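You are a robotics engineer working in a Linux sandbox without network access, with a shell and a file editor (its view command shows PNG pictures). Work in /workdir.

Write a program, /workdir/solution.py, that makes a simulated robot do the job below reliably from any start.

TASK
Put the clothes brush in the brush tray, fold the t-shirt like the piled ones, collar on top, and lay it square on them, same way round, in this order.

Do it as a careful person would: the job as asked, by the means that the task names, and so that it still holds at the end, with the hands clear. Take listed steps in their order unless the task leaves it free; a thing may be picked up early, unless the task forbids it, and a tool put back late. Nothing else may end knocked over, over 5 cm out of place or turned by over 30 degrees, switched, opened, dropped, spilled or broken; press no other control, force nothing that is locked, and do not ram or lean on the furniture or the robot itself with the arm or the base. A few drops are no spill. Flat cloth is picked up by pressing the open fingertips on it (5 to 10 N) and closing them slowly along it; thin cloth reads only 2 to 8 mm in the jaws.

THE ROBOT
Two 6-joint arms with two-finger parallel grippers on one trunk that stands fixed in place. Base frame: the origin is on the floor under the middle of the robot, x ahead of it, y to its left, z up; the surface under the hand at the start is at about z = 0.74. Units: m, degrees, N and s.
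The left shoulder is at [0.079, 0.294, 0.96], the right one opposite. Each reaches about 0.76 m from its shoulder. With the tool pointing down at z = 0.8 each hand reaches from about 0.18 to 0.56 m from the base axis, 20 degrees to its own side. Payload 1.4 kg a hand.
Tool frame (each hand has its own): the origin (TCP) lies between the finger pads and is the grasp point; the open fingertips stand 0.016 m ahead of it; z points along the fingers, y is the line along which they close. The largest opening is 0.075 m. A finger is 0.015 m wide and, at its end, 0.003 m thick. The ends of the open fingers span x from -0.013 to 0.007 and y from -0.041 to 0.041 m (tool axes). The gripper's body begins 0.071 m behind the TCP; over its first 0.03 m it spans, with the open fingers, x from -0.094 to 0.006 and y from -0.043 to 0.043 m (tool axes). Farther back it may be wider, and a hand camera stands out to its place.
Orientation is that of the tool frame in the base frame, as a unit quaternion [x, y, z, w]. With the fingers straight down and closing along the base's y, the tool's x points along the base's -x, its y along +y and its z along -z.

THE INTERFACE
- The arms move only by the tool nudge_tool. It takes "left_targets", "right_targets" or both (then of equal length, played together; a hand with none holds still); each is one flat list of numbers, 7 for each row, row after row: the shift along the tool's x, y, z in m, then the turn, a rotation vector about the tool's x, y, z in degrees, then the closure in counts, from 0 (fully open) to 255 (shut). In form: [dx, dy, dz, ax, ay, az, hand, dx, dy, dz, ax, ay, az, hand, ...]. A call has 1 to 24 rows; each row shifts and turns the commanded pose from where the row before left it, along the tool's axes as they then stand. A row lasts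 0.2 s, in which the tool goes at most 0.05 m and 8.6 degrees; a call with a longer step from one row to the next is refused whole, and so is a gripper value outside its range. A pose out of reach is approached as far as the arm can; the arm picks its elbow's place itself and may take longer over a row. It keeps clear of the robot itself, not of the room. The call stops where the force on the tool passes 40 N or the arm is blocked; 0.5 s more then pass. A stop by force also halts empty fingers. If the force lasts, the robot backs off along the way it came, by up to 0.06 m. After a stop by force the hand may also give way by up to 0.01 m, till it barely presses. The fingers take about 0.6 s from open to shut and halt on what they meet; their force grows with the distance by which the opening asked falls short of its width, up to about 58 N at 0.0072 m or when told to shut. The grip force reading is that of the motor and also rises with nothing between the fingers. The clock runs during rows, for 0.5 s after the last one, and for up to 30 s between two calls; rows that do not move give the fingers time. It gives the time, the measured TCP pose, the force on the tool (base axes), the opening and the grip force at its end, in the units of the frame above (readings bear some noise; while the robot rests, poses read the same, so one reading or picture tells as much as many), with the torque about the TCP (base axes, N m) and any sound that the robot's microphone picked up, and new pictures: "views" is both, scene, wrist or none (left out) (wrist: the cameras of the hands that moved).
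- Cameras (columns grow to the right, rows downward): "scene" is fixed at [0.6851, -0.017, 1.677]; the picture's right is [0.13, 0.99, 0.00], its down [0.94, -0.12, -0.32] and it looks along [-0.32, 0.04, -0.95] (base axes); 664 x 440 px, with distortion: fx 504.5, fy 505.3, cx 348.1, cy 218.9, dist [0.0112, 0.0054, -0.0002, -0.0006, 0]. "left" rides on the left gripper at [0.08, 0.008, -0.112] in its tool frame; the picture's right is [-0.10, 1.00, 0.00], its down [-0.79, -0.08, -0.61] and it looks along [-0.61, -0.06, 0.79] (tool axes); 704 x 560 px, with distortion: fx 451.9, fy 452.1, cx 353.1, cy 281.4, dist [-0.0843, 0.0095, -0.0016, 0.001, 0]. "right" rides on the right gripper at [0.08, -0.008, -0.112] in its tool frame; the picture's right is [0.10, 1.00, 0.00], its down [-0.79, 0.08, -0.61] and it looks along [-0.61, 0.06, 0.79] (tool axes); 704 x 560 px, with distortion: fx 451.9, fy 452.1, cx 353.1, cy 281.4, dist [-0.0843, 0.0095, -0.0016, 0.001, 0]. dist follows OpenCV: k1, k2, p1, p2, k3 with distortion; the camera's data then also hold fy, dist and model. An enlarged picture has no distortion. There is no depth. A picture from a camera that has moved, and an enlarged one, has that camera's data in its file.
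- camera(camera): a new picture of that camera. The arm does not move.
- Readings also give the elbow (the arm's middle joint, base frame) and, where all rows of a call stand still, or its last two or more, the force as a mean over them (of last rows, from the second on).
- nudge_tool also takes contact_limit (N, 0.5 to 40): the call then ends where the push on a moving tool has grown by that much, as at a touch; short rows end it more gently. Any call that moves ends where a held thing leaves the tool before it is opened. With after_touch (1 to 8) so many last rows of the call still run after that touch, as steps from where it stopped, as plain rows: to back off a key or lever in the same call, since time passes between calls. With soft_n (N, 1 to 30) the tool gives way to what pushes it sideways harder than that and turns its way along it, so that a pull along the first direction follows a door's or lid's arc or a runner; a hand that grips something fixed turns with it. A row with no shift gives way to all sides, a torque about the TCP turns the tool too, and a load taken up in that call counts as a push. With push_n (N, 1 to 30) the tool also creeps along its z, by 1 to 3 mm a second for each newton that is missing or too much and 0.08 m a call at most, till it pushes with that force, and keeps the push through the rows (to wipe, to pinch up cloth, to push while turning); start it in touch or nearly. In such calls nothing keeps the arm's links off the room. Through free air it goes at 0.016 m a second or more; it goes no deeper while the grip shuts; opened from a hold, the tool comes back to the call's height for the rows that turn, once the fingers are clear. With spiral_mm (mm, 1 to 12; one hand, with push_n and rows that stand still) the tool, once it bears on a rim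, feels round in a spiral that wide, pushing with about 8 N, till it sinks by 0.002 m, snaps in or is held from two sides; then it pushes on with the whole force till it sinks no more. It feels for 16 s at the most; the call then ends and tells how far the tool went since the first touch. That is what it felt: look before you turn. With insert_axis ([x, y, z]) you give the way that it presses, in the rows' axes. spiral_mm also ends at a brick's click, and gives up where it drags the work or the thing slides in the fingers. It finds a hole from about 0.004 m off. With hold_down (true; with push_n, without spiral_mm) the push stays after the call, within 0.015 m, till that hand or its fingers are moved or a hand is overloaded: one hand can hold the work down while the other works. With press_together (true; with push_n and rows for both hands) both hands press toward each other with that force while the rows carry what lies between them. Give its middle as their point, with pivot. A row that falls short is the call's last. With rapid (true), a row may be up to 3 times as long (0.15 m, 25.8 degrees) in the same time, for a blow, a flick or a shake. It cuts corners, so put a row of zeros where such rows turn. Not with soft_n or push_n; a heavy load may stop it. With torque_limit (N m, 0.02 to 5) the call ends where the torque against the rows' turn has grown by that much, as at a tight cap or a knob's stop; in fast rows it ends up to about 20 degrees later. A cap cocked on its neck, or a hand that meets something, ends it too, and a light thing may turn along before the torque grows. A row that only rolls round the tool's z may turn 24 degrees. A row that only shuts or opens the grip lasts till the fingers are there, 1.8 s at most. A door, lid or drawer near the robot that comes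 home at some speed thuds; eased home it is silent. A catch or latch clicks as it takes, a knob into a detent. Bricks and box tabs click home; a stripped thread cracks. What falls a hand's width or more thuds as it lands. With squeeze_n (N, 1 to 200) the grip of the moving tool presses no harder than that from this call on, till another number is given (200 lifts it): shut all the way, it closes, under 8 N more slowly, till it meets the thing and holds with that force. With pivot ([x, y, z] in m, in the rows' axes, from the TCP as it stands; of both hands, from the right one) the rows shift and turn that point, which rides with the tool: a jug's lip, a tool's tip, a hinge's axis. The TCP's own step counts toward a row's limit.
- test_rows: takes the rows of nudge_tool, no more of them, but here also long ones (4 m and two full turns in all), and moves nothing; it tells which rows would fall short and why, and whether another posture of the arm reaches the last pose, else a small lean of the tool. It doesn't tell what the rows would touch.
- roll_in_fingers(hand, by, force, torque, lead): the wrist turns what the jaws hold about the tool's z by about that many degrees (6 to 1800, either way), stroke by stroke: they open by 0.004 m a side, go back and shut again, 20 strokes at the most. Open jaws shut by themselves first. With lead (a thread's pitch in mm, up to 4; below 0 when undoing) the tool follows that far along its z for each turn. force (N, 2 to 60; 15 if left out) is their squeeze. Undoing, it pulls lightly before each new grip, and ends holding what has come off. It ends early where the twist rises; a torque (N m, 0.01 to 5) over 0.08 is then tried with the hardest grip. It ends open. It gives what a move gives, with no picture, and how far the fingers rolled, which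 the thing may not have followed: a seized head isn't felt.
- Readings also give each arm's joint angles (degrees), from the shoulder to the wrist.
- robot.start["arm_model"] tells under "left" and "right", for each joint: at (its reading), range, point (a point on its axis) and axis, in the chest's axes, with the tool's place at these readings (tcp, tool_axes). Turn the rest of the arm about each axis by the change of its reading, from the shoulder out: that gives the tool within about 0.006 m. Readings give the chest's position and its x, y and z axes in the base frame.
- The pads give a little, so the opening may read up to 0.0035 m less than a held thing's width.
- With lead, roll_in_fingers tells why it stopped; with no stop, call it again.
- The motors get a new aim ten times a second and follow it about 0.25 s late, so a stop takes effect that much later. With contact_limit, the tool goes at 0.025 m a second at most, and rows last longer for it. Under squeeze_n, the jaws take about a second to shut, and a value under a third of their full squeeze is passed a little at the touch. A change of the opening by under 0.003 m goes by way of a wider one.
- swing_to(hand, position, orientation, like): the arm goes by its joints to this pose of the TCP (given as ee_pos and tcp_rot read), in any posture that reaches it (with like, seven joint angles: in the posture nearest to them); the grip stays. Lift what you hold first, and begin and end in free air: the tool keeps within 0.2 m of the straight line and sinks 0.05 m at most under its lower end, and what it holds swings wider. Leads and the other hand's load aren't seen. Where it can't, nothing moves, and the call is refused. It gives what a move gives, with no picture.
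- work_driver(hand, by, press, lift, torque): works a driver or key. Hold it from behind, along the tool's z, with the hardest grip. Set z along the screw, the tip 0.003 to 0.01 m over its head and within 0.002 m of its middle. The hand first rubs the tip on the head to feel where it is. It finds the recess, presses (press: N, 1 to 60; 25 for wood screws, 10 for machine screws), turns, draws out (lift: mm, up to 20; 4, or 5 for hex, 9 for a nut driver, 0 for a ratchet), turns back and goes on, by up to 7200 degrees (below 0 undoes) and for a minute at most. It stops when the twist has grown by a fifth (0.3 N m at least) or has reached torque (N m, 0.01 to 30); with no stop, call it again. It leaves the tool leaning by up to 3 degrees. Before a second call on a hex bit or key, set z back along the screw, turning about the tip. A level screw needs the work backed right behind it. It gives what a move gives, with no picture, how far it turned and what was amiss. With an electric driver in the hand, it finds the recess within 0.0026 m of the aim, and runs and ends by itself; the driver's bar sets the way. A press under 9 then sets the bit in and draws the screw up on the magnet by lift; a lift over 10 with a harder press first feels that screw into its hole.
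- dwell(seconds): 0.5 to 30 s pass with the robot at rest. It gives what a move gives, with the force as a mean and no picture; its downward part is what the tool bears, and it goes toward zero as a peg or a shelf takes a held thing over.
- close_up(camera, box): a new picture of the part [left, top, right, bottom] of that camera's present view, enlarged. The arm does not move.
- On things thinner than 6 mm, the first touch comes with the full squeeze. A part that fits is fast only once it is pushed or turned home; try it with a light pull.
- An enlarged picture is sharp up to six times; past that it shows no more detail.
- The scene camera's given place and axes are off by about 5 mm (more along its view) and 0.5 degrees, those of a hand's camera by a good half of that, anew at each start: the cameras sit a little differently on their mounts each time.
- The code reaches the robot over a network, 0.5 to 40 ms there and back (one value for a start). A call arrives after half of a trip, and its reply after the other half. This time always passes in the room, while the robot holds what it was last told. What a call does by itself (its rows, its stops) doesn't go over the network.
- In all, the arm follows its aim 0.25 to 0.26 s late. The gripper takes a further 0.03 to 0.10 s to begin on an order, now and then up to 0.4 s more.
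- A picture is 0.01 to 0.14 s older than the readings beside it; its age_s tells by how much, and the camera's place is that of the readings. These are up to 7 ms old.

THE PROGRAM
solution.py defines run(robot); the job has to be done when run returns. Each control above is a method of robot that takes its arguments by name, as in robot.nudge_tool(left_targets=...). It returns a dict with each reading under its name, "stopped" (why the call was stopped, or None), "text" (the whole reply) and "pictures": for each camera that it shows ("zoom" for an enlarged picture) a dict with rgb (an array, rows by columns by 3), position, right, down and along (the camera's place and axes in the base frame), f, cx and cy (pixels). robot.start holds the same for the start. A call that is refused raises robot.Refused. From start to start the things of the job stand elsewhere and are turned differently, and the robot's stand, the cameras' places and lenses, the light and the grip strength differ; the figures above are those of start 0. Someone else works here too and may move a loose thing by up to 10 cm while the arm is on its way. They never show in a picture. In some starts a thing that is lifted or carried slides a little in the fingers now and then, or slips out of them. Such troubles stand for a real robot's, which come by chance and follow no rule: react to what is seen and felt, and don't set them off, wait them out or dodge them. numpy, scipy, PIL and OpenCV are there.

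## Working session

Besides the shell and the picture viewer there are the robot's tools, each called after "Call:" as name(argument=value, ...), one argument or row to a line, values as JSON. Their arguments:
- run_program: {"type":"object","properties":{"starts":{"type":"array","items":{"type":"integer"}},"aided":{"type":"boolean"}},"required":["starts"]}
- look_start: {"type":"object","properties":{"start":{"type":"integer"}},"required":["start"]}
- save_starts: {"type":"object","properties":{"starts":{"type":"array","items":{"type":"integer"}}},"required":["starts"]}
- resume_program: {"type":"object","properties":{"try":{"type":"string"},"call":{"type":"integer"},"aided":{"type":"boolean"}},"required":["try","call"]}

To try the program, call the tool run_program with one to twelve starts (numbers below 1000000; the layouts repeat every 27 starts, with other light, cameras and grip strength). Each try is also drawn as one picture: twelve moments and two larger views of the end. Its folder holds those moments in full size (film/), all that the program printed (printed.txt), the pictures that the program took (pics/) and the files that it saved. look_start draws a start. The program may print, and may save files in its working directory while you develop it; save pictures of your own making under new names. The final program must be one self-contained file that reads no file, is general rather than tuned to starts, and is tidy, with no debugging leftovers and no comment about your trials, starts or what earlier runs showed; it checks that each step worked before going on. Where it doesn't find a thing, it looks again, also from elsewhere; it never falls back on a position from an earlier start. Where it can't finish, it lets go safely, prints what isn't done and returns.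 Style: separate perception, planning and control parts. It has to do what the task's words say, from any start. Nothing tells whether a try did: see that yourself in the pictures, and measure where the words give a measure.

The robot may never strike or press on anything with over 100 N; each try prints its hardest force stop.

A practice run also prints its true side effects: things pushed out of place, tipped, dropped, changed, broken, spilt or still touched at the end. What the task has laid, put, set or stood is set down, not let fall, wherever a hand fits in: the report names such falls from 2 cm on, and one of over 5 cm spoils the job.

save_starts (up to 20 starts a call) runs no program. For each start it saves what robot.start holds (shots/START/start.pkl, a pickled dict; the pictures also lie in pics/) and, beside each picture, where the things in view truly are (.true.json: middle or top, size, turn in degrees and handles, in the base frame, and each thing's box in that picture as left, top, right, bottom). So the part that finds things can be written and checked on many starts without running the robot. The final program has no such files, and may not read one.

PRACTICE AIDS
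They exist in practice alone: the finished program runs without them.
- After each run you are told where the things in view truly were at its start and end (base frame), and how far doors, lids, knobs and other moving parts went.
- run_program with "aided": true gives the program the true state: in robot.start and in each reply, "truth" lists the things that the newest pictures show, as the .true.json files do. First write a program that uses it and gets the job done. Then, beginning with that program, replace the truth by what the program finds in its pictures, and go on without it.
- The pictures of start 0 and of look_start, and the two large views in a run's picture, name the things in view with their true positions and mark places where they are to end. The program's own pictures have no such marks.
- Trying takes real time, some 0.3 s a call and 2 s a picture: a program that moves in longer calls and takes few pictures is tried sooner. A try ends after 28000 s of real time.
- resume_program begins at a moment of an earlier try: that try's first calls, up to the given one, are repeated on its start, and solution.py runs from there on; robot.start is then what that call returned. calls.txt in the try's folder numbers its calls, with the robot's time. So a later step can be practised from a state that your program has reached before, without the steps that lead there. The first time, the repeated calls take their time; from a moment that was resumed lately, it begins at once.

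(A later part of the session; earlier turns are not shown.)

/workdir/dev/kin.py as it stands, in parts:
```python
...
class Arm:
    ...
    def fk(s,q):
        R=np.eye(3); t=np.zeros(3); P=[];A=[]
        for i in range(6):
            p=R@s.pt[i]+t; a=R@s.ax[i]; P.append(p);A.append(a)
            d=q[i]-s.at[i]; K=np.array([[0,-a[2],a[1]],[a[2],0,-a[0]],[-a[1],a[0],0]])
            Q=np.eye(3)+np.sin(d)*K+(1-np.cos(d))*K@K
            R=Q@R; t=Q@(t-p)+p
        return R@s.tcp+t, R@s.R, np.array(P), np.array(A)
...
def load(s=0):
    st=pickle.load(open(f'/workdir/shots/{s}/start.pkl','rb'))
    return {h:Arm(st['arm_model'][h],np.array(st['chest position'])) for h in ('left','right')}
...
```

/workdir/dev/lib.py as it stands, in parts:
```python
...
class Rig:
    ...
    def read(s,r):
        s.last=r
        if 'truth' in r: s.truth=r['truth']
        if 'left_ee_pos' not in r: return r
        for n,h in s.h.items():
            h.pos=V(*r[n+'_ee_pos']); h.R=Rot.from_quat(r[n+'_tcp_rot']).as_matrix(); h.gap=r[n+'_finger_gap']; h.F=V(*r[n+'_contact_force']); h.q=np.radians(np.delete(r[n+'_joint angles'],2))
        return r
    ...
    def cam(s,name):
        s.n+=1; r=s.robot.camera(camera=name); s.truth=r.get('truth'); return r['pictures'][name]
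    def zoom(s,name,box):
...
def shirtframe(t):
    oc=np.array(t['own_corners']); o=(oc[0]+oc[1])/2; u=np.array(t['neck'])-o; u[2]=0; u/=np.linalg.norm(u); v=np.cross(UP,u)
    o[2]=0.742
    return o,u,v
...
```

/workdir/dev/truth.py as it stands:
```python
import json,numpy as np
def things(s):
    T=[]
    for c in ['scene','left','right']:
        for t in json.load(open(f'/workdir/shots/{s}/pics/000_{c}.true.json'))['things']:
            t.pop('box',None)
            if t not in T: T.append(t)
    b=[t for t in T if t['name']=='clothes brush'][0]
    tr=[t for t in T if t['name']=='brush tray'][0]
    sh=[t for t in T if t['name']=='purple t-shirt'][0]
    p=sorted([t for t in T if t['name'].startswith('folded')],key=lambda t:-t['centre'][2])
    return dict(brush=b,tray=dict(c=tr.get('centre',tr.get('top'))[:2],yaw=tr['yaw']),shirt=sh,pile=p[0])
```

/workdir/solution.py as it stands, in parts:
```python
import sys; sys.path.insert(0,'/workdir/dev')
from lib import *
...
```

View /tmp/m.png

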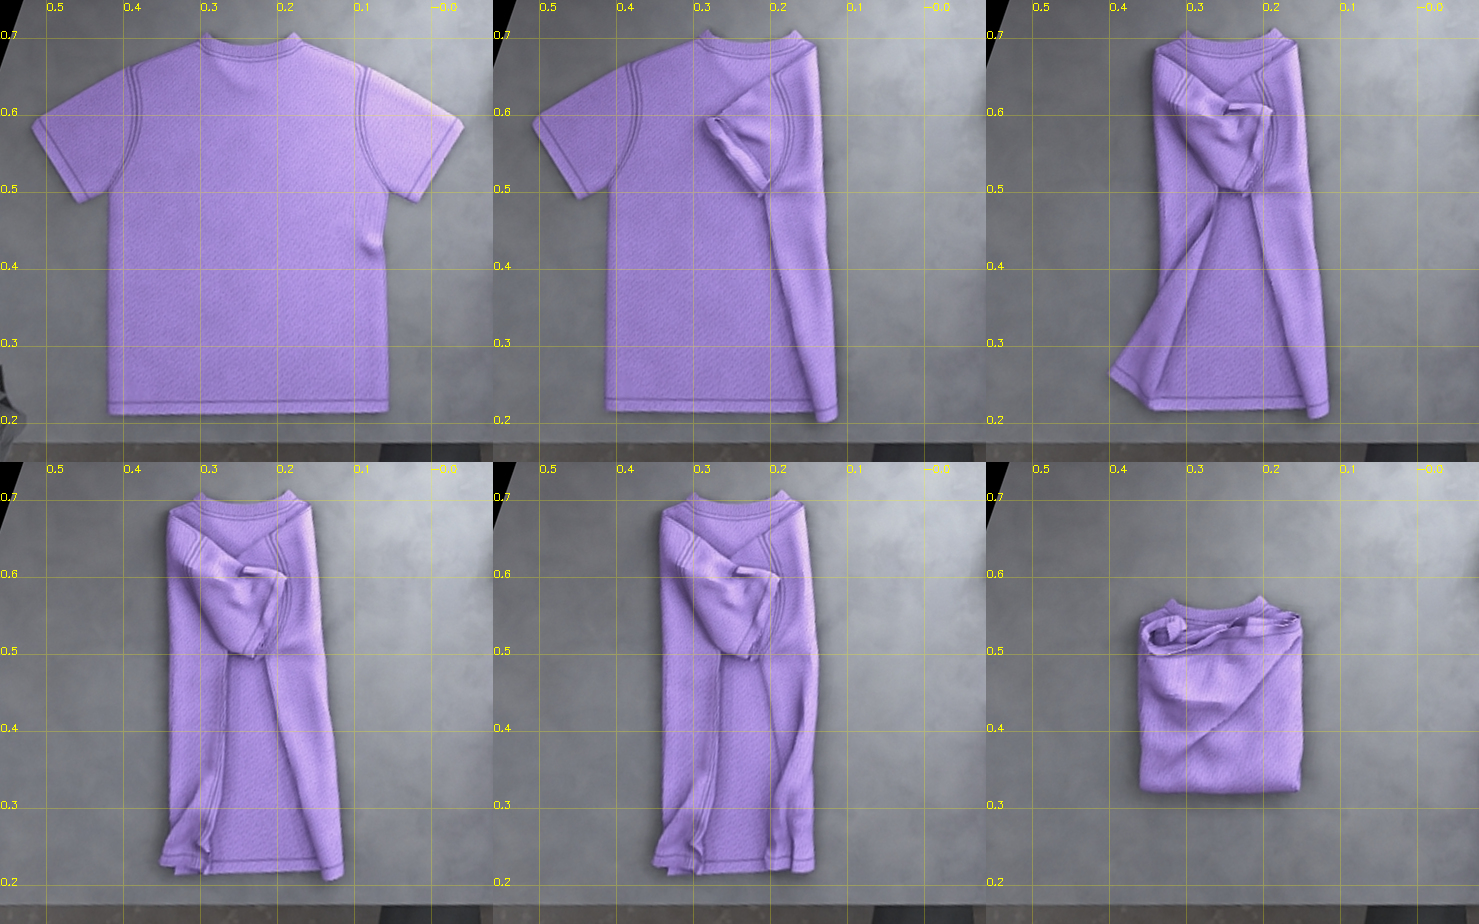

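```bash
mkdir -p /workdir/src; cd /workdir/src; cat > 0_head.py <<'E'
"""Put the clothes brush in its tray, fold the t-shirt and lay it on the pile.

The shirt lies face down with its collar away from the robot. Its sides are
folded in by the cuffs and its hem is folded up to the collar. The packet is
then spun half round on the table and turned over onto the pile, so that it
ends face up with the collar at the far side, like the piled ones.

Lengths are in metres and angles in degrees, in the robot's base frame.
"""
import itertools
from collections import namedtuple

import cv2
import numpy as np
from scipy.spatial.transform import Rotation

TABLE = 0.74
BRUSH_SIZE = (0.12, 0.042)
BRUSH_TOP = 0.779
TRAY_SIZE = (0.19, 0.10)
TRAY_TOP = 0.765
PILE_SIZE = (0.244, 0.215)
PILE_TOP = 0.802
# Left half of the flat shirt, from the middle of the hem round to the neck:
# (distance towards the collar, distance to the left).
SHIRT_HALF = [(0.0, 0.0), (0.0, 0.182), (0.295, 0.183), (0.28, 0.222), (0.385, 0.28),
              (0.458, 0.158), (0.488, 0.07), (0.503, 0.057), (0.486, 0.0)]
SHIRT_LENGTH = 0.486

FULL_GAP = 0.075
TIP = 0.016     # the fingertips stand this far ahead of the TCP


class Failed(Exception):
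    """A step could not be done."""


# ---------------------------------------------------------------- geometry

def vec(*values):
    return np.array(values, float)


UP = vec(0, 0, 1)
FLAT = vec(1, 1, 0)


def unit(v):
    return v / np.linalg.norm(v)


def towards(heading):
    return vec(np.cos(np.radians(heading)), np.sin(np.radians(heading)), 0)


def heading_of(v):
    return np.degrees(np.arctan2(v[1], v[0]))


def wrapped(angle, period=360):
    return (angle + period / 2) % period - period / 2


def at_height(point, z):
    return vec(point[0], point[1], z)


def turn_about(axis, angle):
    return Rotation.from_rotvec(unit(axis) * angle, degrees=True).as_matrix()


def turn_between(first, second):
    """Rotation vector from one orientation to another, in the first one's axes."""
    return Rotation.from_matrix(first.T @ second).as_rotvec(degrees=True)


def tool(yaw, lean=0.0, side=0.0):
    """Fingers down and closing across `yaw`; `lean` points them along it, `side` to its left."""
    turn = Rotation.from_euler("ZYX", [yaw, -lean, side], degrees=True)
    return turn.as_matrix() @ np.diag([-1.0, 1.0, -1.0])


class Place(namedtuple("Place", "x y heading")):
    """Where a thing lies on the table."""

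    def at(self, ahead=0.0, left=0.0, z=TABLE):
        return vec(self.x, self.y, z) + ahead * self.ahead + left * self.left

    def shifted(self, shift):
        return Place(self.x + shift[0], self.y + shift[1], self.heading)

    def distance(self, other):
        return np.hypot(self.x - other.x, self.y - other.y)

    @property
    def ahead(self):
        return towards(self.heading)

    @property
    def left(self):
        return towards(self.heading + 90)


E
cat > 1_see.py <<'E'
# -------------------------------------------------------------- perception

class View:
    """One picture, as maps of how much each pixel looks like cloth, wood or the tray."""

    def __init__(self, picture, obstacles=()):
        self.picture = picture
        rgb = cv2.GaussianBlur(picture["rgb"].astype(np.float32), (0, 0), 0.8)
        red, green, blue = cv2.split(rgb)
        level = (red + green + blue) / 3 + 10
        purple = ((red + blue) / 2 - green) / level
        cloth = np.clip((purple - 0.05) / 0.18, 0, 1)
        wood = np.clip((red - blue) / level / 0.25, 0, 1)
        glare = np.clip((np.minimum(red, green) - 240) / 10, 0, 1)
        hidden = np.zeros(level.shape, np.uint8)
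        for corners in obstacles:
            column, row, ahead = self.project(corners)
            if ahead.sum() > 2:
                hull = cv2.convexHull(np.int32([column[ahead], row[ahead]]).T)
                cv2.fillConvexPoly(hidden, hull, 1)
        maps = dict(cloth=cloth, wood=np.maximum(wood, glare), print=wood,
                    light=2 * np.log(level) - 2 * cloth)
        self.maps = {name: np.where(hidden, np.nan, image) for name, image in maps.items()}

    def project(self, points):
        """Column and row of each point, and whether it lies in front of the camera."""
        camera = self.picture
        axes = np.float32([camera["right"], camera["down"], camera["along"]])
        local = np.float32(points - camera["position"]) @ axes.T
        depth = np.maximum(local[..., 2], 1e-3)
        x, y = local[..., 0] / depth, local[..., 1] / depth
        ahead = x * x + y * y < 4
        r2 = np.minimum(x * x + y * y, 4)
        k1, k2, p1, p2, k3 = np.float32(camera.get("dist", np.zeros(5)))
        gain = 1 + r2 * (k1 + r2 * (k2 + r2 * k3))
        x, y = (x * gain + 2 * p1 * x * y + p2 * (r2 + 2 * x * x),
                y * gain + 2 * p2 * x * y + p1 * (r2 + 2 * y * y))
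        return (x * camera["f"] + camera["cx"],
                y * camera.get("fy", camera["f"]) + camera["cy"], ahead)

    def sample(self, look, points):
        """The map `look` at these points; NaN where they cannot be seen."""
        image = self.maps[look]
        column, row, ahead = self.project(points)
        seen = (ahead & (column >= 0) & (row >= 0)
                & (column < image.shape[1] - 1) & (row < image.shape[0] - 1))
        values = image[np.int32(np.where(seen, row + 0.5, 0)),
                       np.int32(np.where(seen, column + 0.5, 0))]
        return np.where(seen, values, np.nan)


def mean_seen(values, axis, share=0.0):
    """Mean of the values seen, scaled down where less than `share` of them are."""
    count = np.isfinite(values).sum(axis)
    return np.nansum(values, axis) / np.maximum(count, max(share * values.shape[axis], 1))


class Shape:
    """An upright thing, known by its outline (clockwise from above), height and look."""

    def __init__(self, corners, top, look, spacing, contrast):
        self.top, self.look, self.contrast = top, look, contrast
        points, normals = [], []
        for start, end in itertools.pairwise(np.array(corners)):
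            count = max(1, round(np.linalg.norm(end - start) / spacing))
            along = unit(end - start)
            points += [start + (end - start) * (k + 0.5) / count for k in range(count)]
            normals += [(-along[1], along[0])] * count
        self.points = np.array(points) @ [1, 1j]
        self.normals = np.array(normals) @ [1, 1j]

    @classmethod
    def box(cls, size, *rest):
        signs = np.array([(-1, -1), (-1, 1), (1, 1), (1, -1), (-1, -1)])
        return cls(signs * size / 2, *rest)

    def score(self, view, places, margin):
        """For each place, how much more the look shows just inside the silhouette than outside."""
        turn = np.exp(1j * np.radians(places[:, 2:]))
        points = places[:, :1] + 1j * places[:, 1:2] + turn * self.points
        normals = turn * self.normals
        eye = complex(*view.picture["position"][:2])
        z = np.where(((eye - points) * normals.conj()).real > 0, TABLE, self.top)
        inside, outside = (view.sample(self.look, np.stack([p.real, p.imag, z], -1))
                           for p in (points - margin * normals, points + margin * normals))
        return mean_seen(np.clip(inside - outside, -1, 1), 1, share=0.5)

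    def find(self, views, near, span, swing):
        """The best fit within `span` and `swing` of the place `near`; None if it is poor."""
        best, step, turn = np.array(near, float), 0.012, min(swing, 10.0)
        shifts = np.arange(-span, span + 1e-6, step)
        turns = np.arange(-swing, swing + 1e-6, turn)
        for margin in (0.012, 0.007, 0.004, 0.003):
            places = best + np.stack(np.meshgrid(shifts, shifts, turns), -1).reshape(-1, 3)
            scores = np.concatenate([sum(self.score(view, part, margin) for view in views)
                                     for part in np.array_split(places, len(places) // 2000 + 1)])
            best = places[scores.argmax()]
            step, turn = step / 2.5, turn / 2.5
            shifts, turns = np.arange(-3, 4) * step, np.arange(-3, 4) * turn
        quality = max(self.score(view, best[None], 0.007)[0] for view in views)
        return Place(*best) if quality > self.contrast else None


SHIRT_RIGHT = [(ahead, -left) for ahead, left in reversed(SHIRT_HALF)]
SHIRT = Shape(SHIRT_HALF + SHIRT_RIGHT[1:], TABLE + 0.003, "cloth", 0.025, 0.5)
SHIRT_LEFT = Shape([(0.0, -0.08)] + SHIRT_HALF[1:], TABLE + 0.003, "cloth", 0.02, 0.5)
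BRUSH = Shape.box(vec(*BRUSH_SIZE), BRUSH_TOP, "wood", 0.012, 0.35)
TRAY = Shape.box(vec(*TRAY_SIZE), TRAY_TOP, "light", 0.018, 0.25)
PILE = Shape.box(vec(*PILE_SIZE), PILE_TOP, "cloth", 0.02, 0.45)


E
cat > /tmp/t1.py <<'E'
import sys,time,pickle; sys.path.insert(0,'/workdir/dev')
exec(open('/workdir/src/0_head.py').read()+open('/workdir/src/1_see.py').read())
from truth import things
def box(*a): return np.array(list(itertools.product(*a)),float)
def obstacles(st):
    out=[]
    for n,s in (('left',1),('right',-1)):
        p=vec(*st[n+'_ee_pos']); R=Rotation.from_quat(st[n+'_tcp_rot']).as_matrix()
        out.append(p+box((-0.1,0.01),(-0.05,0.05),(-0.07,-0.28))@R.T)
        out.append(p+box((-0.02,0.01),(-0.06,0.06),(0.016,-0.07))@R.T)
        out.append(p+box((0,0.11),(-0.03,0.03),(-0.09,-0.15))@R.T)
        ch=[vec(0.06,0.3*s,0.96),vec(*st[n+'_elbow']),p+R@vec(-0.043,0,-0.24)]
        for a,b in itertools.pairwise(ch):
            c=box(*[(-0.04,0.04)]*3); out.append(np.r_[a+c,b+c])
    return out
np.set_printoptions(precision=3,suppress=True,linewidth=200)
for s in range(40):
    st=pickle.load(open(f'/workdir/shots/{s}/start.pkl','rb')); t=things(s)
    v=View(st['pictures']['scene'],obstacles(st))
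    row=[];t0=time.time()
    oc=np.array(t['shirt']['own_corners'])
    for shp,near,span,sw,true,per in ((SHIRT,Place(.25,.2,0),.15,30,(*(oc[0]+oc[1])[:2]/2,0),360),(BRUSH,Place(.48,.1,0),.2,90,(*t['brush']['centre'][:2],t['brush']['yaw']),180),(TRAY,Place(.6,-.22,90),.2,90,(*t['tray']['c'],t['tray']['yaw']),180),(PILE,Place(.36,-.25,0),.15,30,(*t['pile']['centre'][:2],t['pile']['yaw']+90),180)):
        c=shp.contrast; shp.contrast=-1
        p=shp.find([v],near,span,sw); shp.contrast=c
        q=shp.score(v,np.array([p]),0.007)[0]
        row.append('%4.0f %4.0f %4.0f q%.2f'%((p.x-true[0])*1e3,(p.y-true[1])*1e3,wrapped(p.heading-true[2],per),q))
    print('%2d'%s,' | '.join(row),'%.1fs'%(time.time()-t0))
E
python3 /tmp/t1.py
```

```text
 0    2    7   -1 q0.91 |    3    6    0 q0.90 |    4    3    0 q0.68 |   -5   10   -6 q0.66 0.1s
 1    4    6   -2 q0.80 |    3   -4   -1 q0.53 |    3   -4    0 q0.44 |   -6    1   -4 q0.63 0.1s
 2    2   -3    0 q0.86 |    2   -5    1 q0.50 |    6   -2    0 q0.70 |    7   -8    5 q0.56 0.1s
 3    4    8    2 q0.71 |    3   12    1 q0.75 |    6    9    0 q0.78 |    8    5    4 q0.54 0.1s
 4   19   -1    1 q0.67 |   18    5   -0 q0.71 |   20   -5   -1 q0.83 |   -1    1    1 q0.52 0.1s
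 5    9    3   -1 q0.92 |   13   -1   -2 q0.54 |    7    2    0 q0.50 |   11    2    5 q0.52 0.1s
 6    9   -2    0 q0.94 |   13   -1   -1 q0.86 |   12   -1    0 q0.62 |   16   -4    6 q0.51 0.1s
 7    4    5    2 q0.77 |    5   10    1 q0.89 | -249 -219  -60 q0.34 |   -7   12   -3 q0.72 0.1s
 8    3   -8    1 q0.87 |   10   -9    1 q0.48 |    5   -7   -0 q0.66 |   -1   -0   -6 q0.51 0.1s
 9    0    4   -1 q0.96 |    2    4   -1 q1.00 |    3   -1   -1 q0.76 |  -10  -10   -2 q0.43 0.1s
10   -1   -0   -1 q0.81 |    1   -3   -1 q0.78 |   -1   -5    0 q0.89 |    0   -8    5 q0.56 0.1s
11   -1   15   -2 q0.78 |   -8   21   -2 q0.51 |    2    5   -0 q0.43 |   -1   -3    4 q0.61 0.1s
12   -5   -5    0 q0.96 |   -7    5   -0 q0.52 |   -2    0    1 q0.52 |   -5    5   -5 q0.60 0.1s
13   -8   -1    0 q0.99 |   -0    2   -0 q0.73 | -128  258  -38 q0.56 |  -33   -3    7 q0.26 0.1s
14   -4   -2    0 q0.96 |   -1    1   -0 q0.95 |    0   -3   -0 q0.81 |   -7    3   -3 q0.53 0.1s
15   -4   13   -1 q0.84 |   -4    6   -1 q0.50 |   -4    8    0 q0.51 |   -2    5    3 q0.58 0.1s
16    1   -9    0 q0.85 |    9   -9    2 q0.82 | -211  241   -4 q0.55 |  -13   -1   -0 q0.44 0.1s
17   -6    5   -1 q0.88 |   -3   -3   -3 q0.51 |   -5   -0    0 q0.72 |   -3   -2    5 q0.57 0.1s
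18    5   20   -2 q0.65 |    2   19   10 q0.53 |    5    9    0 q0.59 |    0    3    4 q0.61 0.1s
19   -2   -2    0 q0.87 |   -2   -4    0 q0.63 |   -1   -4   -0 q0.52 |   -0   -7    5 q0.54 0.1s
20   -5    0    0 q1.00 |   -1    0   -0 q0.91 |    3   -0    0 q0.46 |   -7    7   -3 q0.57 0.1s
21   -7   -5    0 q0.90 |    1    0    0 q0.64 | -174 -196   82 q0.58 |  -48  -30   20 q0.17 0.1s
22  -10    5    0 q1.00 |   -6    5   -0 q0.84 |   -9    6   -0 q0.49 |  -15   18   -3 q0.58 0.1s
23  -11   -5    1 q0.79 |  -12   -1    0 q0.97 |   -9   -4    0 q0.48 |  -16    2   -4 q0.68 0.1s
24   -9    1    0 q0.94 |   -6    2   -1 q1.00 | -194  200   83 q0.56 |  -15    9   -3 q0.61 0.1s
25    3   -6    1 q0.97 |    4   -4   -1 q0.64 |    7    2    0 q0.54 |    8   -6    7 q0.52 0.1s
26    1   10    0 q0.91 |    1   11    1 q0.66 | -183 -118  -88 q0.50 |   -4   18   -3 q0.68 0.1s
27   -2   -9    1 q0.98 |    4    2    2 q0.60 |    4   -7    1 q0.54 |    4  -10    7 q0.59 0.1s
28    9   -9    0 q0.98 |   10   -6    1 q1.00 |   15   -8    0 q0.63 |    5   -2   -1 q0.65 0.1s
29   -9   11   -1 q0.78 |   -3   18   -2 q0.62 |   -6    6   -0 q0.60 |  -19   12   -2 q0.57 0.1s
30    1   -5    0 q0.99 |    4   -5   -0 q0.89 |    5   -5   -0 q0.59 |   -2    2   -4 q0.68 0.1s
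31    6    1   -2 q0.72 |   -6    2    0 q0.82 |    3   -7   -0 q0.20 |   -6   -1   -3 q0.62 0.1s
32   -0   -1    0 q0.96 |    2   -3    1 q0.64 |    5    2    1 q0.71 |    7   -6    5 q0.53 0.1s
33   -5   -8    1 q0.91 |   -7   -1    0 q0.83 |   -2   -0    0 q0.76 |    2   -5    7 q0.46 0.1s
34   -2    3    0 q0.92 |    5    7    1 q0.66 |   -1    7    0 q0.77 |  -12   14   -3 q0.52 0.1s
35   11   -7    0 q0.87 |   11   -7    2 q0.65 | -251  166  -81 q0.70 |    8   -2   -5 q0.61 0.1s
36    6    9   -1 q0.79 |   -1   15   -0 q0.77 |   11    9    0 q0.89 |    4   11   -3 q0.62 0.1s
37    3  -10    1 q0.92 |   -2    5    1 q0.50 |    9   -4    1 q0.88 |   11  -10    7 q0.52 0.1s
38   -1   -0   -1 q0.91 |   -3   -1   -0 q0.80 | -142  213  -70 q0.66 |   -9   10   -2 q0.74 0.1s
39    3   -3    0 q1.00 |    8    5   -2 q0.61 |    5   -2    1 q0.55 |    9  -14    4 q0.12 0.1s
```

```bash
cd /workdir/src; cat > 2_plan.py <<'E'
# ---------------------------------------------------------------- planning

class Arm:
    """Closed-form inverse kinematics of one arm, from the model the robot gives."""

    MARGINS = vec(5, 5, 20, 6, 5, 4)    # kept free at both ends of each joint's range

    def __init__(self, model, chest):
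        self.turning = [i for i, axis in enumerate(model["axis"]) if any(axis)]
        at, self.range, points, axes = (np.array(model[key], float)[self.turning]
                                        for key in ("at", "range", "point", "axis"))
        self.base, shoulder, elbow, knuckle, tilt, roll = points + chest
        tcp, rot = model["tcp"] + chest, np.array(model["tool_axes"]).T
        wrist = roll + axes[5] * ((tilt - roll) @ axes[5])
        out = unit((wrist - self.base) * FLAT)
        across = np.cross(UP, out)
        self.wrist = rot.T @ (wrist - tcp)
        self.shoulder = complex((shoulder - self.base) @ out, shoulder[2])
        self.upper, self.fore, self.palm = (
            np.linalg.norm(np.cross(b - a, axis)) for a, b, axis in
            ((shoulder, elbow, across), (elbow, knuckle, across), (knuckle, wrist, axes[4])))
        self.signs = np.sign((axes * [UP, -across, -across, -across, out, rot[:, 2]]).sum(1))
        self.zero = at - self.signs * self.link_angles(tcp, rot)

    def link_angles(self, pos, rot):
        """Each link's angle to the one before it; NaN where the pose is too far away."""
        wrist = pos + rot @ self.wrist
        out = unit((wrist - self.base) * FLAT)
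        across = np.cross(UP, out)
        fingers = rot[:, 2]
        pitch = np.arctan2(fingers @ out, -fingers[2])
        span = (complex((wrist - self.base) @ out, wrist[2]) - self.shoulder
                + self.palm * 1j * np.exp(1j * pitch))
        cosine = (self.upper ** 2 + abs(span) ** 2 - self.fore ** 2) / (2 * self.upper * abs(span))
        if abs(cosine) > 1:
            return np.full(6, np.nan)
        upper = np.angle(span) + np.arccos(cosine)
        fore = np.angle(span - self.upper * np.exp(1j * upper))
        return np.degrees([np.arctan2(out[1], out[0]), upper, fore - upper, pitch - fore,
                           np.arcsin(np.clip(fingers @ across, -1, 1)),
                           np.arctan2(across @ rot[:, 0], across @ rot[:, 1])])

    def joints(self, pos, rot):
        return self.zero + self.signs * self.link_angles(pos, rot)

    def reaches(self, pos, rot):
        joints = self.joints(pos, rot)
        return bool(np.all((joints > self.range[:, 0] + self.MARGINS)
                           & (joints < self.range[:, 1] - self.MARGINS)))

    def azimuth(self, pos):
        return heading_of(pos - self.base)

    def within_reach(self, pos, rot):
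        """The orientation nearest to `rot` that the arm can take at `pos`.

        The fingers lean away from the shoulder, and then turn, as far as needed.
        """
        axis = np.cross(towards(self.azimuth(pos)), UP)
        for turn in (0, 5, -5, 10, -10, 15, -15, 22, -22, 30, -30):
            for lean in range(0, 66, 3):
                leaning = turn_about(axis, lean) @ turn_about(UP, turn) @ rot
                if self.reaches(pos, leaning):
                    return leaning
        raise Failed(f"the place {np.round(pos, 2)} is out of reach")


E
cat > /tmp/t2.py <<'E'
import sys,time,pickle; sys.path.insert(0,'/workdir/dev')
exec(''.join(open(f'/workdir/src/{f}.py').read() for f in ('0_head','1_see','2_plan')))
import kin
np.set_printoptions(precision=1,suppress=True,linewidth=200)
for s in (0,5):
  st=pickle.load(open(f'/workdir/shots/{s}/start.pkl','rb')); K=kin.load(s)
  rng=np.random.default_rng(0)
  for n in ('left','right'):
    a=Arm(st['arm_model'][n],vec(*st['chest position'])); k=K[n]
    print(a.signs,a.zero,a.upper,a.fore,a.palm,a.wrist)
    for i in range(4):
        q=k.at+np.radians(rng.uniform(-1,1,6)*[40,30,30,30,40,80]); p,R,_,_=k.fk(q)
        print(np.degrees(q),a.joints(p,R)-np.degrees(q))
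t=time.time()
for i in range(1000): a.reaches(p,R)
print(time.time()-t)
E
python3 /tmp/t2.py
```

```text
[-1. -1. -1. -1.  1. -1.] [ 0.  90.  13.8 76.2 90.   0. ] 0.26399865571606274 0.252257209711042 0.0740634768071798 [-0.   0.  -0.2]
[ 28.5   1.6  65.7  42.  114.6  83. ] [-0. -0.  0.  0. -0.  0.]
[ 26.   29.2  95.9  97.1 114.8 -62.6] [-0.  0. -0.  0.  0.  0.]
[ 46.1 -12.6 107.   51.5 118.6  23.6] [-0. -0. -0.  0. -0.  0.]
[  1.5  10.8  64.9  48.4 103.2  40.5] [-0. -0.  0. -0. -0.  0.]
[ 1. -1. -1. -1. -1.  1.] [ 0.  90.  13.7 76.2 90.   0. ] 0.2639828382945954 0.252325898514581 0.07400603619060744 [-0.   0.  -0.2]
[ 44.6  16.4 112.2 102.6 104.4  59. ] [-0.  0. -0.  0. -0. -0.]
[50.5 16.7 60.5 87.  91.5  4.6] [-0. -0.  0.  0. -0. -0.]
[ 34.3  46.8 108.5  65.2  95.2   6.4] [-0.  0. -0.  0. -0. -0.]
[42.9 13.7 75.9 97.2 67.7 54.7] [ 0. -0.  0.  0. -0.  0.]
[-1. -1. -1. -1.  1. -1.] [-0.  90.  13.7 76.3 90.  -0. ] 0.26402183373381144 0.2522939560524782 0.07395488610990605 [-0.  -0.  -0.2]
[ 28.3   1.4  66.   41.8 115.1  82.8] [ 0.  0.  0. -0.  0. -0.]
[ 25.9  29.   96.1  96.9 115.3 -62.8] [-0.  0. -0.  0. -0. -0.]
[ 46.  -12.8 107.3  51.3 119.1  23.4] [ 0.  0.  0. -0.  0.  0.]
[  1.4  10.6  65.2  48.2 103.7  40.4] [ 0.  0.  0. -0.  0. -0.]
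[ 1. -1. -1. -1. -1.  1.] [-0.  90.  13.8 76.2 90.  -0. ] 0.2639640504230712 0.25226295590383246 0.07395614851499287 [-0.   0.  -0.2]
[ 54.   11.4 119.2 100.8 105.   68.2] [ 0. -0.  0. -0. -0. -0.]
[59.8 11.7 67.4 85.2 92.1 13.7] [ 0.  0. -0.  0.  0. -0.]
[ 43.6  41.7 115.4  63.4  95.8  15.6] [ 0.  0.  0. -0. -0. -0.]
[52.3  8.7 82.8 95.3 68.3 63.8] [ 0.  0. -0.  0. -0.  0.]
0.03841710090637207
```

```bash
cd /workdir/src; cat > 3_ctl.py <<'E'
# ----------------------------------------------------------------- control

Waypoint = namedtuple("Waypoint", "pos rot gap", defaults=(None, None, None))


def corners(xs, ys, zs):
    return np.array(list(itertools.product(xs, ys, zs)), float)


class Hand:
    """One hand: the pose it has been told to take (aim) and the one it reads."""

    def __init__(self, name, start):
        self.name = name
        self.side = 1 if name == "left" else -1
        self.arm = Arm(start["arm_model"][name], vec(*start["chest position"]))
        self.read(start)
        self.aim = Waypoint(self.pos, self.rot, min(self.gap, FULL_GAP))

    def read(self, reply):
        self.pos = vec(*reply[f"{self.name}_ee_pos"])
        self.rot = Rotation.from_quat(reply[f"{self.name}_tcp_rot"]).as_matrix()
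        self.gap = reply[f"{self.name}_finger_gap"]
        self.elbow = vec(*reply[f"{self.name}_elbow"])

    def allowing_for_lag(self, target):
        """The aim that brings the hand to `target`, going by how it trails its aim now."""
        return target + (self.aim.pos - self.pos) * vec(0.8, 0.8, 1.0)

    def row_to(self, pose):
        """The nudge_tool row from the aim to `pose`, which becomes the aim."""
        row = [*self.aim.rot.T @ (pose.pos - self.aim.pos), *turn_between(self.aim.rot, pose.rot),
               round(255 * (1 - pose.gap / FULL_GAP))]
        self.aim = pose
        return [float(value) for value in row]

    def gripper_parts(self):
        """Corners of convex parts that cover the fingers and the gripper's front."""
        parts = [corners((-0.09, 0.006), (-0.05, 0.05), (-0.066, -0.09))]
        for side in (-1, 1):
            face = side * (self.gap / 2 - 0.001)
            parts.append(np.vstack([
                corners((-0.013, 0.007), (face, face + side * 0.005), [TIP]),
                corners((-0.035, 0.012), (face, face + side * 0.028), [-0.055]),
                corners((-0.06, 0.006), (face, face + side * 0.028), [-0.075])]))
        return [self.pos + part @ self.rot.T for part in parts]

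    def arm_parts(self):
        """The same for the rest of the hand, its camera and the arm."""
        parts = [corners((-0.095, 0.01), (-0.05, 0.05), (-0.07, -0.27)),
                 corners((0.0, 0.11), (-0.025, 0.025), (-0.09, -0.15))]
        parts = [self.pos + part @ self.rot.T for part in parts]
        joints = [self.arm.base, self.elbow, self.pos + self.rot @ (self.arm.wrist * 1.4)]
        cube = corners(*[(-0.04, 0.04)] * 3)
        return parts + [np.vstack([a + cube, b + cube]) for a, b in itertools.pairwise(joints)]


class Rig:
    """Moves both hands and takes the pictures."""

    def __init__(self, robot):
        self.robot = robot
        self.left, self.right = Hand("left", robot.start), Hand("right", robot.start)
        self.hands = (self.left, self.right)

    def read(self, reply):
        for hand in self.hands:
            hand.read(reply)
        return reply

    def look(self, through=None, hidden=()):
        """A view from the camera of the hand `through`, or else from the scene camera."""
        name = through.name if through else "scene"
        obstacles = list(hidden)
        for hand in self.hands:
            obstacles += hand.gripper_parts() + ([] if hand is through else hand.arm_parts())
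        return View(self.robot.camera(camera=name)["pictures"][name], obstacles)

    def move(self, paths, step=0.04, hold=0, **options):
        """Take the hands through their waypoints together; False if they were stopped."""
        poses = {hand: [hand.aim] for hand in paths}
        for waypoints in zip(*paths.values()):
            legs = {}
            for hand, waypoint in zip(paths, waypoints):
                start = poses[hand][-1]
                end = Waypoint(*(old if new is None else new for old, new in zip(start, waypoint)))
                legs[hand] = (start, end, turn_between(start.rot, end.rot))
            count = int(max(max(np.linalg.norm(end.pos - start.pos) / step, np.linalg.norm(turn) / 8)
                            for start, end, turn in legs.values()) - 1e-6) + 1
            for hand, (start, end, turn) in legs.items():
                poses[hand] += [Waypoint(
                    start.pos + share * (end.pos - start.pos),
                    start.rot @ Rotation.from_rotvec(share * turn, degrees=True).as_matrix(),
                    start.gap + share * (end.gap - start.gap))
                    for share in np.arange(1, count + 1) / count]
        poses = {hand: path[1:] + path[-1:] * hold for hand, path in poses.items()}
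        for first in range(0, max(map(len, poses.values())), 24):
            rows = {f"{hand.name}_targets": [value for pose in path[first:first + 24]
                                             for value in hand.row_to(pose)]
                    for hand, path in poses.items()}
            reply = self.read(self.robot.nudge_tool(**rows, **options))
            if reply["stopped"] or "out of reach" in reply["text"]:
                for hand in paths:
                    hand.aim = Waypoint(hand.pos, hand.rot, hand.aim.gap)
                return False
        return True

    def settle(self, targets, tolerance=0.004):
        """Make up for what the soft joints have left of the way to the targets."""
        if any(np.linalg.norm(target - hand.pos) > tolerance for hand, target in targets.items()):
            self.move({hand: [Waypoint(hand.allowing_for_lag(target))]
                       for hand, target in targets.items()}, step=0.02)

    def set_gap(self, hands, gap, **options):
        self.move({hand: [Waypoint(gap=gap)] for hand in hands}, **options)

    def fly(self, hand, pos, rot):
        """Swing an empty hand through free air; this also resets its aim exactly."""
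        rot = hand.arm.within_reach(pos, rot)
        like = np.zeros(7)
        like[hand.arm.turning] = hand.arm.joints(pos, rot)
        try:
            reply = self.read(self.robot.swing_to(
                hand=hand.name, position=pos.tolist(), like=like.tolist(),
                orientation=Rotation.from_matrix(rot).as_quat().tolist()))
        except self.robot.Refused:
            arrived = self.move({hand: [Waypoint(pos, rot)]})
        else:
            arrived = not reply["stopped"]
            hand.aim = Waypoint(*((pos, rot) if arrived else (hand.pos, hand.rot)), hand.aim.gap)
        if not arrived:
            raise Failed(f"the {hand.name} arm was stopped on its way")

    def rise(self, hands, height=0.88):
        """Take hands straight up, clear of everything on the table."""
        targets = {hand: at_height(hand.aim.pos, max(height, hand.aim.pos[2])) for hand in hands}
        self.move({hand: [Waypoint(pos, hand.arm.within_reach(pos, hand.aim.rot))]
                   for hand, pos in targets.items()})

    def park(self, *hands):
        """Take hands out to their sides, where they hide nothing from the scene camera."""
        for hand in hands:
            self.fly(hand, vec(0.24, hand.side * 0.54, 0.95), tool(hand.side * 45, 10))


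E
cat >> 2_plan.py <<'E'
BRUSH_GRIP = 0.773      # height of the TCP on the brush
Hold = namedtuple("Hold", "yaw lean side")


def level_hold(arm, place, yaw, lean):
    """The hold on a brush at `place` that tilts least to the side; None if there is none."""
    pos = place.at(z=BRUSH_GRIP)
    for side in sorted(range(-40, 41, 4), key=abs):
        rot = tool(yaw, lean, side)
        if arm.reaches(pos, rot) and arm.reaches(pos + 0.05 * UP, rot):
            return Hold(wrapped(yaw), lean, side)
    return None


def plan_set_down(arm, target, lean):
    """Cost and hold for laying a brush, held with `lean`, lengthwise at `target`."""
    options = []
    for flip, askew, pitch in itertools.product((0, 180), (0, -12, 12), (0, -8, 8)):
        hold = level_hold(arm, target, target.heading + flip + askew, lean + pitch)
        if hold:
            options.append((abs(hold.side) + 0.4 * abs(askew) + abs(pitch), hold))
    return min(options, default=(np.inf, None))


def plan_pick(arm, brush, target):
    """The hold for picking the brush up that suits the target too; None if there is none."""
    options = []
    for flip, lean in itertools.product((0, 180), (0, 10, 20, 30)):
        hold = level_hold(arm, brush, brush.heading + flip, lean)
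        cost = plan_set_down(arm, target, lean)[0]
        if hold and np.isfinite(cost):
            options.append((cost + abs(hold.side) + 0.1 * lean, hold))
    return min(options, default=(np.inf, None))[1]


def carry_path(arm, start, end, first, last):
    """A low path from one hold to another, bowed away from the pile."""
    path = []
    for share in np.linspace(0, 1, 7):
        pos = start + share * (end - start)
        pos[0] += np.sin(np.pi * share) * 0.3 * max(0.0, end[0] - start[0])
        hold = np.add(first, share * np.subtract(last, first))
        path.append(Waypoint(pos, arm.within_reach(pos, tool(*hold))))
    return path


E
cat > 4_job.py <<'E'
# ------------------------------------------------------------------- steps

class Job:
    """The steps of the task, and what has been seen of the things so far."""

    def __init__(self, robot):
        self.rig = Rig(robot)
        self.brush = self.tray = self.pile = self.shirt = None

    def locate(self, name, shape, near, span, swing):
        """Find a thing with the scene camera, or else from above it with a hand's camera."""
        rig = self.rig
        place = shape.find([rig.look()], near, span, swing)
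        for ahead, left in ((0, 0), (0.1, 0), (-0.1, 0), (0, 0.15), (0, -0.15)):
            if place:
                return place
            spot = near.at(z=0.93) + vec(ahead, left, 0)
            hand = rig.left if spot[1] > 0 else rig.right
            azimuth = hand.arm.azimuth(spot)
            rig.fly(hand, spot - 0.1 * towards(azimuth), tool(azimuth, 15))
            place = shape.find([rig.look(hand)], near, span, swing)
            rig.park(hand)
        if not place:
            raise Failed(f"the {name} was not found")
        return place

    def survey(self):
        self.rig.park(*self.rig.hands)
        self.pile = self.locate("pile", PILE, Place(0.38, -0.24, 0), 0.18, 30)
        self.tray = self.locate("tray", TRAY, Place(0.62, -0.22, 90), 0.2, 90)
        self.brush = self.locate("brush", BRUSH, Place(0.48, 0.1, 0), 0.25, 90)
        self.shirt = self.locate("t-shirt", SHIRT, Place(0.25, 0.2, 0), 0.15, 30)

    def stow_brush(self):
        rig, hand = self.rig, self.rig.right
        hold = plan_pick(hand.arm, self.brush, self.tray)
        print("hold", hold)
        rot = tool(*hold)
        rig.set_gap([hand], FULL_GAP, squeeze_n=15)
        rig.fly(hand, self.brush.at(z=0.9) - 0.03 * rot[:, 2] * FLAT, rot)
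        for _ in range(3):
            rot = tool(*hold)
            rig.move({hand: [Waypoint(self.brush.at(z=BRUSH_GRIP + 0.01) - 0.05 * rot[:, 2], rot)]})
            rig.look()
            seen = BRUSH.find([rig.look(hand)], self.brush, 0.13, 60)
            print("brush", self.brush, seen)
            moved = seen.distance(self.brush) > 0.02 or abs(seen.heading - self.brush.heading) > 8
            self.brush = seen
            hold = plan_pick(hand.arm, self.brush, self.tray)
            if not moved:
                break
        rot = tool(*hold)
        grip = self.brush.at(z=BRUSH_GRIP)
        rig.move({hand: [Waypoint(hand.allowing_for_lag(grip - 0.03 * rot[:, 2]), rot, 0.066),
                         Waypoint(hand.allowing_for_lag(grip))]}, step=0.02)
        rig.settle({hand: grip})
        rig.set_gap([hand], 0.0, hold=2)
        picked = hand.pos
        rig.look(hand)
        last = plan_set_down(hand.arm, self.tray, hold.lean)[1]
        print("last", last)
        path = carry_path(hand.arm, at_height(picked, 0.825), self.tray.at(z=0.825), hold, last)
        rig.move({hand: path[:4]}); rig.look(); rig.look(hand)
        rig.move({hand: path[4:]})
        views = [rig.look(), rig.look(hand)]
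        print("tray", self.tray, [TRAY.find([v], self.tray, 0.13, 40) for v in views])
        self.tray = TRAY.find(views[:1], self.tray, 0.13, 40) or self.tray
        last = plan_set_down(hand.arm, self.tray, hold.lean)[1]
        target = self.tray.at(z=picked[2] - 0.002)
        rig.move({hand: [Waypoint(hand.allowing_for_lag(target + 0.035 * UP), tool(*last))]})
        rig.move({hand: [Waypoint(hand.allowing_for_lag(target))]}, step=0.015)
        rig.set_gap([hand], 0.06, hold=1)
        rig.rise([hand])
        rig.look(hand)
        rig.park(hand)
        print("end", BRUSH.find([rig.look()], self.tray, 0.1, 90))


def run(robot):
    job = Job(robot)
    job.survey()
    job.stow_brush()
E
cat > /workdir/dev/dbg.py <<'E'
# debugging wrapper appended to the program in development runs
import time as _time
np.set_printoptions(precision=3,suppress=True,linewidth=200,legacy='1.25')
Place.__repr__=lambda s:'(%.3f %.3f %.1f)'%tuple(s)
class _Spy:
    def __init__(s,r): s.r=r; s.start=r.start; s.Refused=r.Refused; s.n=0; s.t0=_time.time(); s.truth=r.start.get('truth'); s.rig=None; s.last={}
    def __getattr__(s,k):
        f=getattr(s.r,k)
        def g(**kw):
            import sys
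            fr=sys._getframe(1); names=[]
            while fr and len(names)<5:
                if fr.f_code.co_name not in('<dictcomp>','<listcomp>','run','_run'): names.append(fr.f_code.co_name)
                if fr.f_code.co_name=='run': break
                fr=fr.f_back
            try: r=f(**kw)
            except s.Refused as e: print('   REFUSED',k,e); raise
            s.n+=1
            if k in('camera','close_up'):
                print(f"[{s.n}] cam {kw.get('camera')} <{'<'.join(names[1:3])}")
                if r.get('truth'):
                    for t in r['truth']:
                        key=t['name']
                        if key.startswith('folded') and t['centre'][2]<0.785 or 'centre' not in t: continue
                        val=str({a:b for a,b in t.items() if a in('centre','yaw','tilt','corners','own_corners','neck','top_z')})
                        if s.last.get(key)!=val: print('        TRUE',key,val); s.last[key]=val
            else:
                line=f"[{s.n}] {k[:5]} <{'<'.join(names[:3])} t={r.get('clock')} real={_time.time()-s.t0:.0f} {r['stopped'] or ''}"
                for h in s.rig.hands:
                    if h.name+'_targets' in kw or kw.get('hand')==h.name:
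                        p=vec(*r[h.name+'_ee_pos']); R=Rotation.from_quat(r[h.name+'_tcp_rot']).as_matrix()
                        a,aR=(vec(*kw['position']),Rotation.from_quat(kw['orientation']).as_matrix()) if k=='swing_to' else h.aim[:2]
                        line+=f"\n       {h.name[0]} {p} e{np.round((p-a)*1000).astype(int)} a{np.linalg.norm(turn_between(R,aR)):.0f} F{np.round(r[h.name+'_contact_force']).astype(int)} gap {r[h.name+'_finger_gap']}"
                ex=[l for l in r['text'].split('\n') if not l.startswith(('left_','right_','chest','clock','left joints','right joints'))]
                print(line,*ex,flush=True)
            return r
        return g
_run=run; _init=Rig.__init__
def _newinit(s,robot): _init(s,robot); robot.rig=s
Rig.__init__=_newinit
def run(robot): _run(_Spy(robot))
E
cat > /workdir/dev/build.sh <<'E'
#!/bin/bash
# build.sh [extra files appended before the debug wrapper]; "final" builds the plain program
cd /workdir
if [ "$1" = final ]; then cat src/[0-9]_*.py > solution.py; else cat src/[0-9]_*.py "$@" dev/dbg.py > solution.py; fi
python3 -m py_compile solution.py && wc -l solution.py
E
chmod +x /workdir/dev/build.sh; sed -i 's/light=2 \* np.log(level) - 2 \* cloth/light=4 * np.log(level) - 3 * cloth/; s/share=0.5)/share=0.7)/' 1_see.py; /workdir/dev/build.sh
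```

```text
595 solution.py
```

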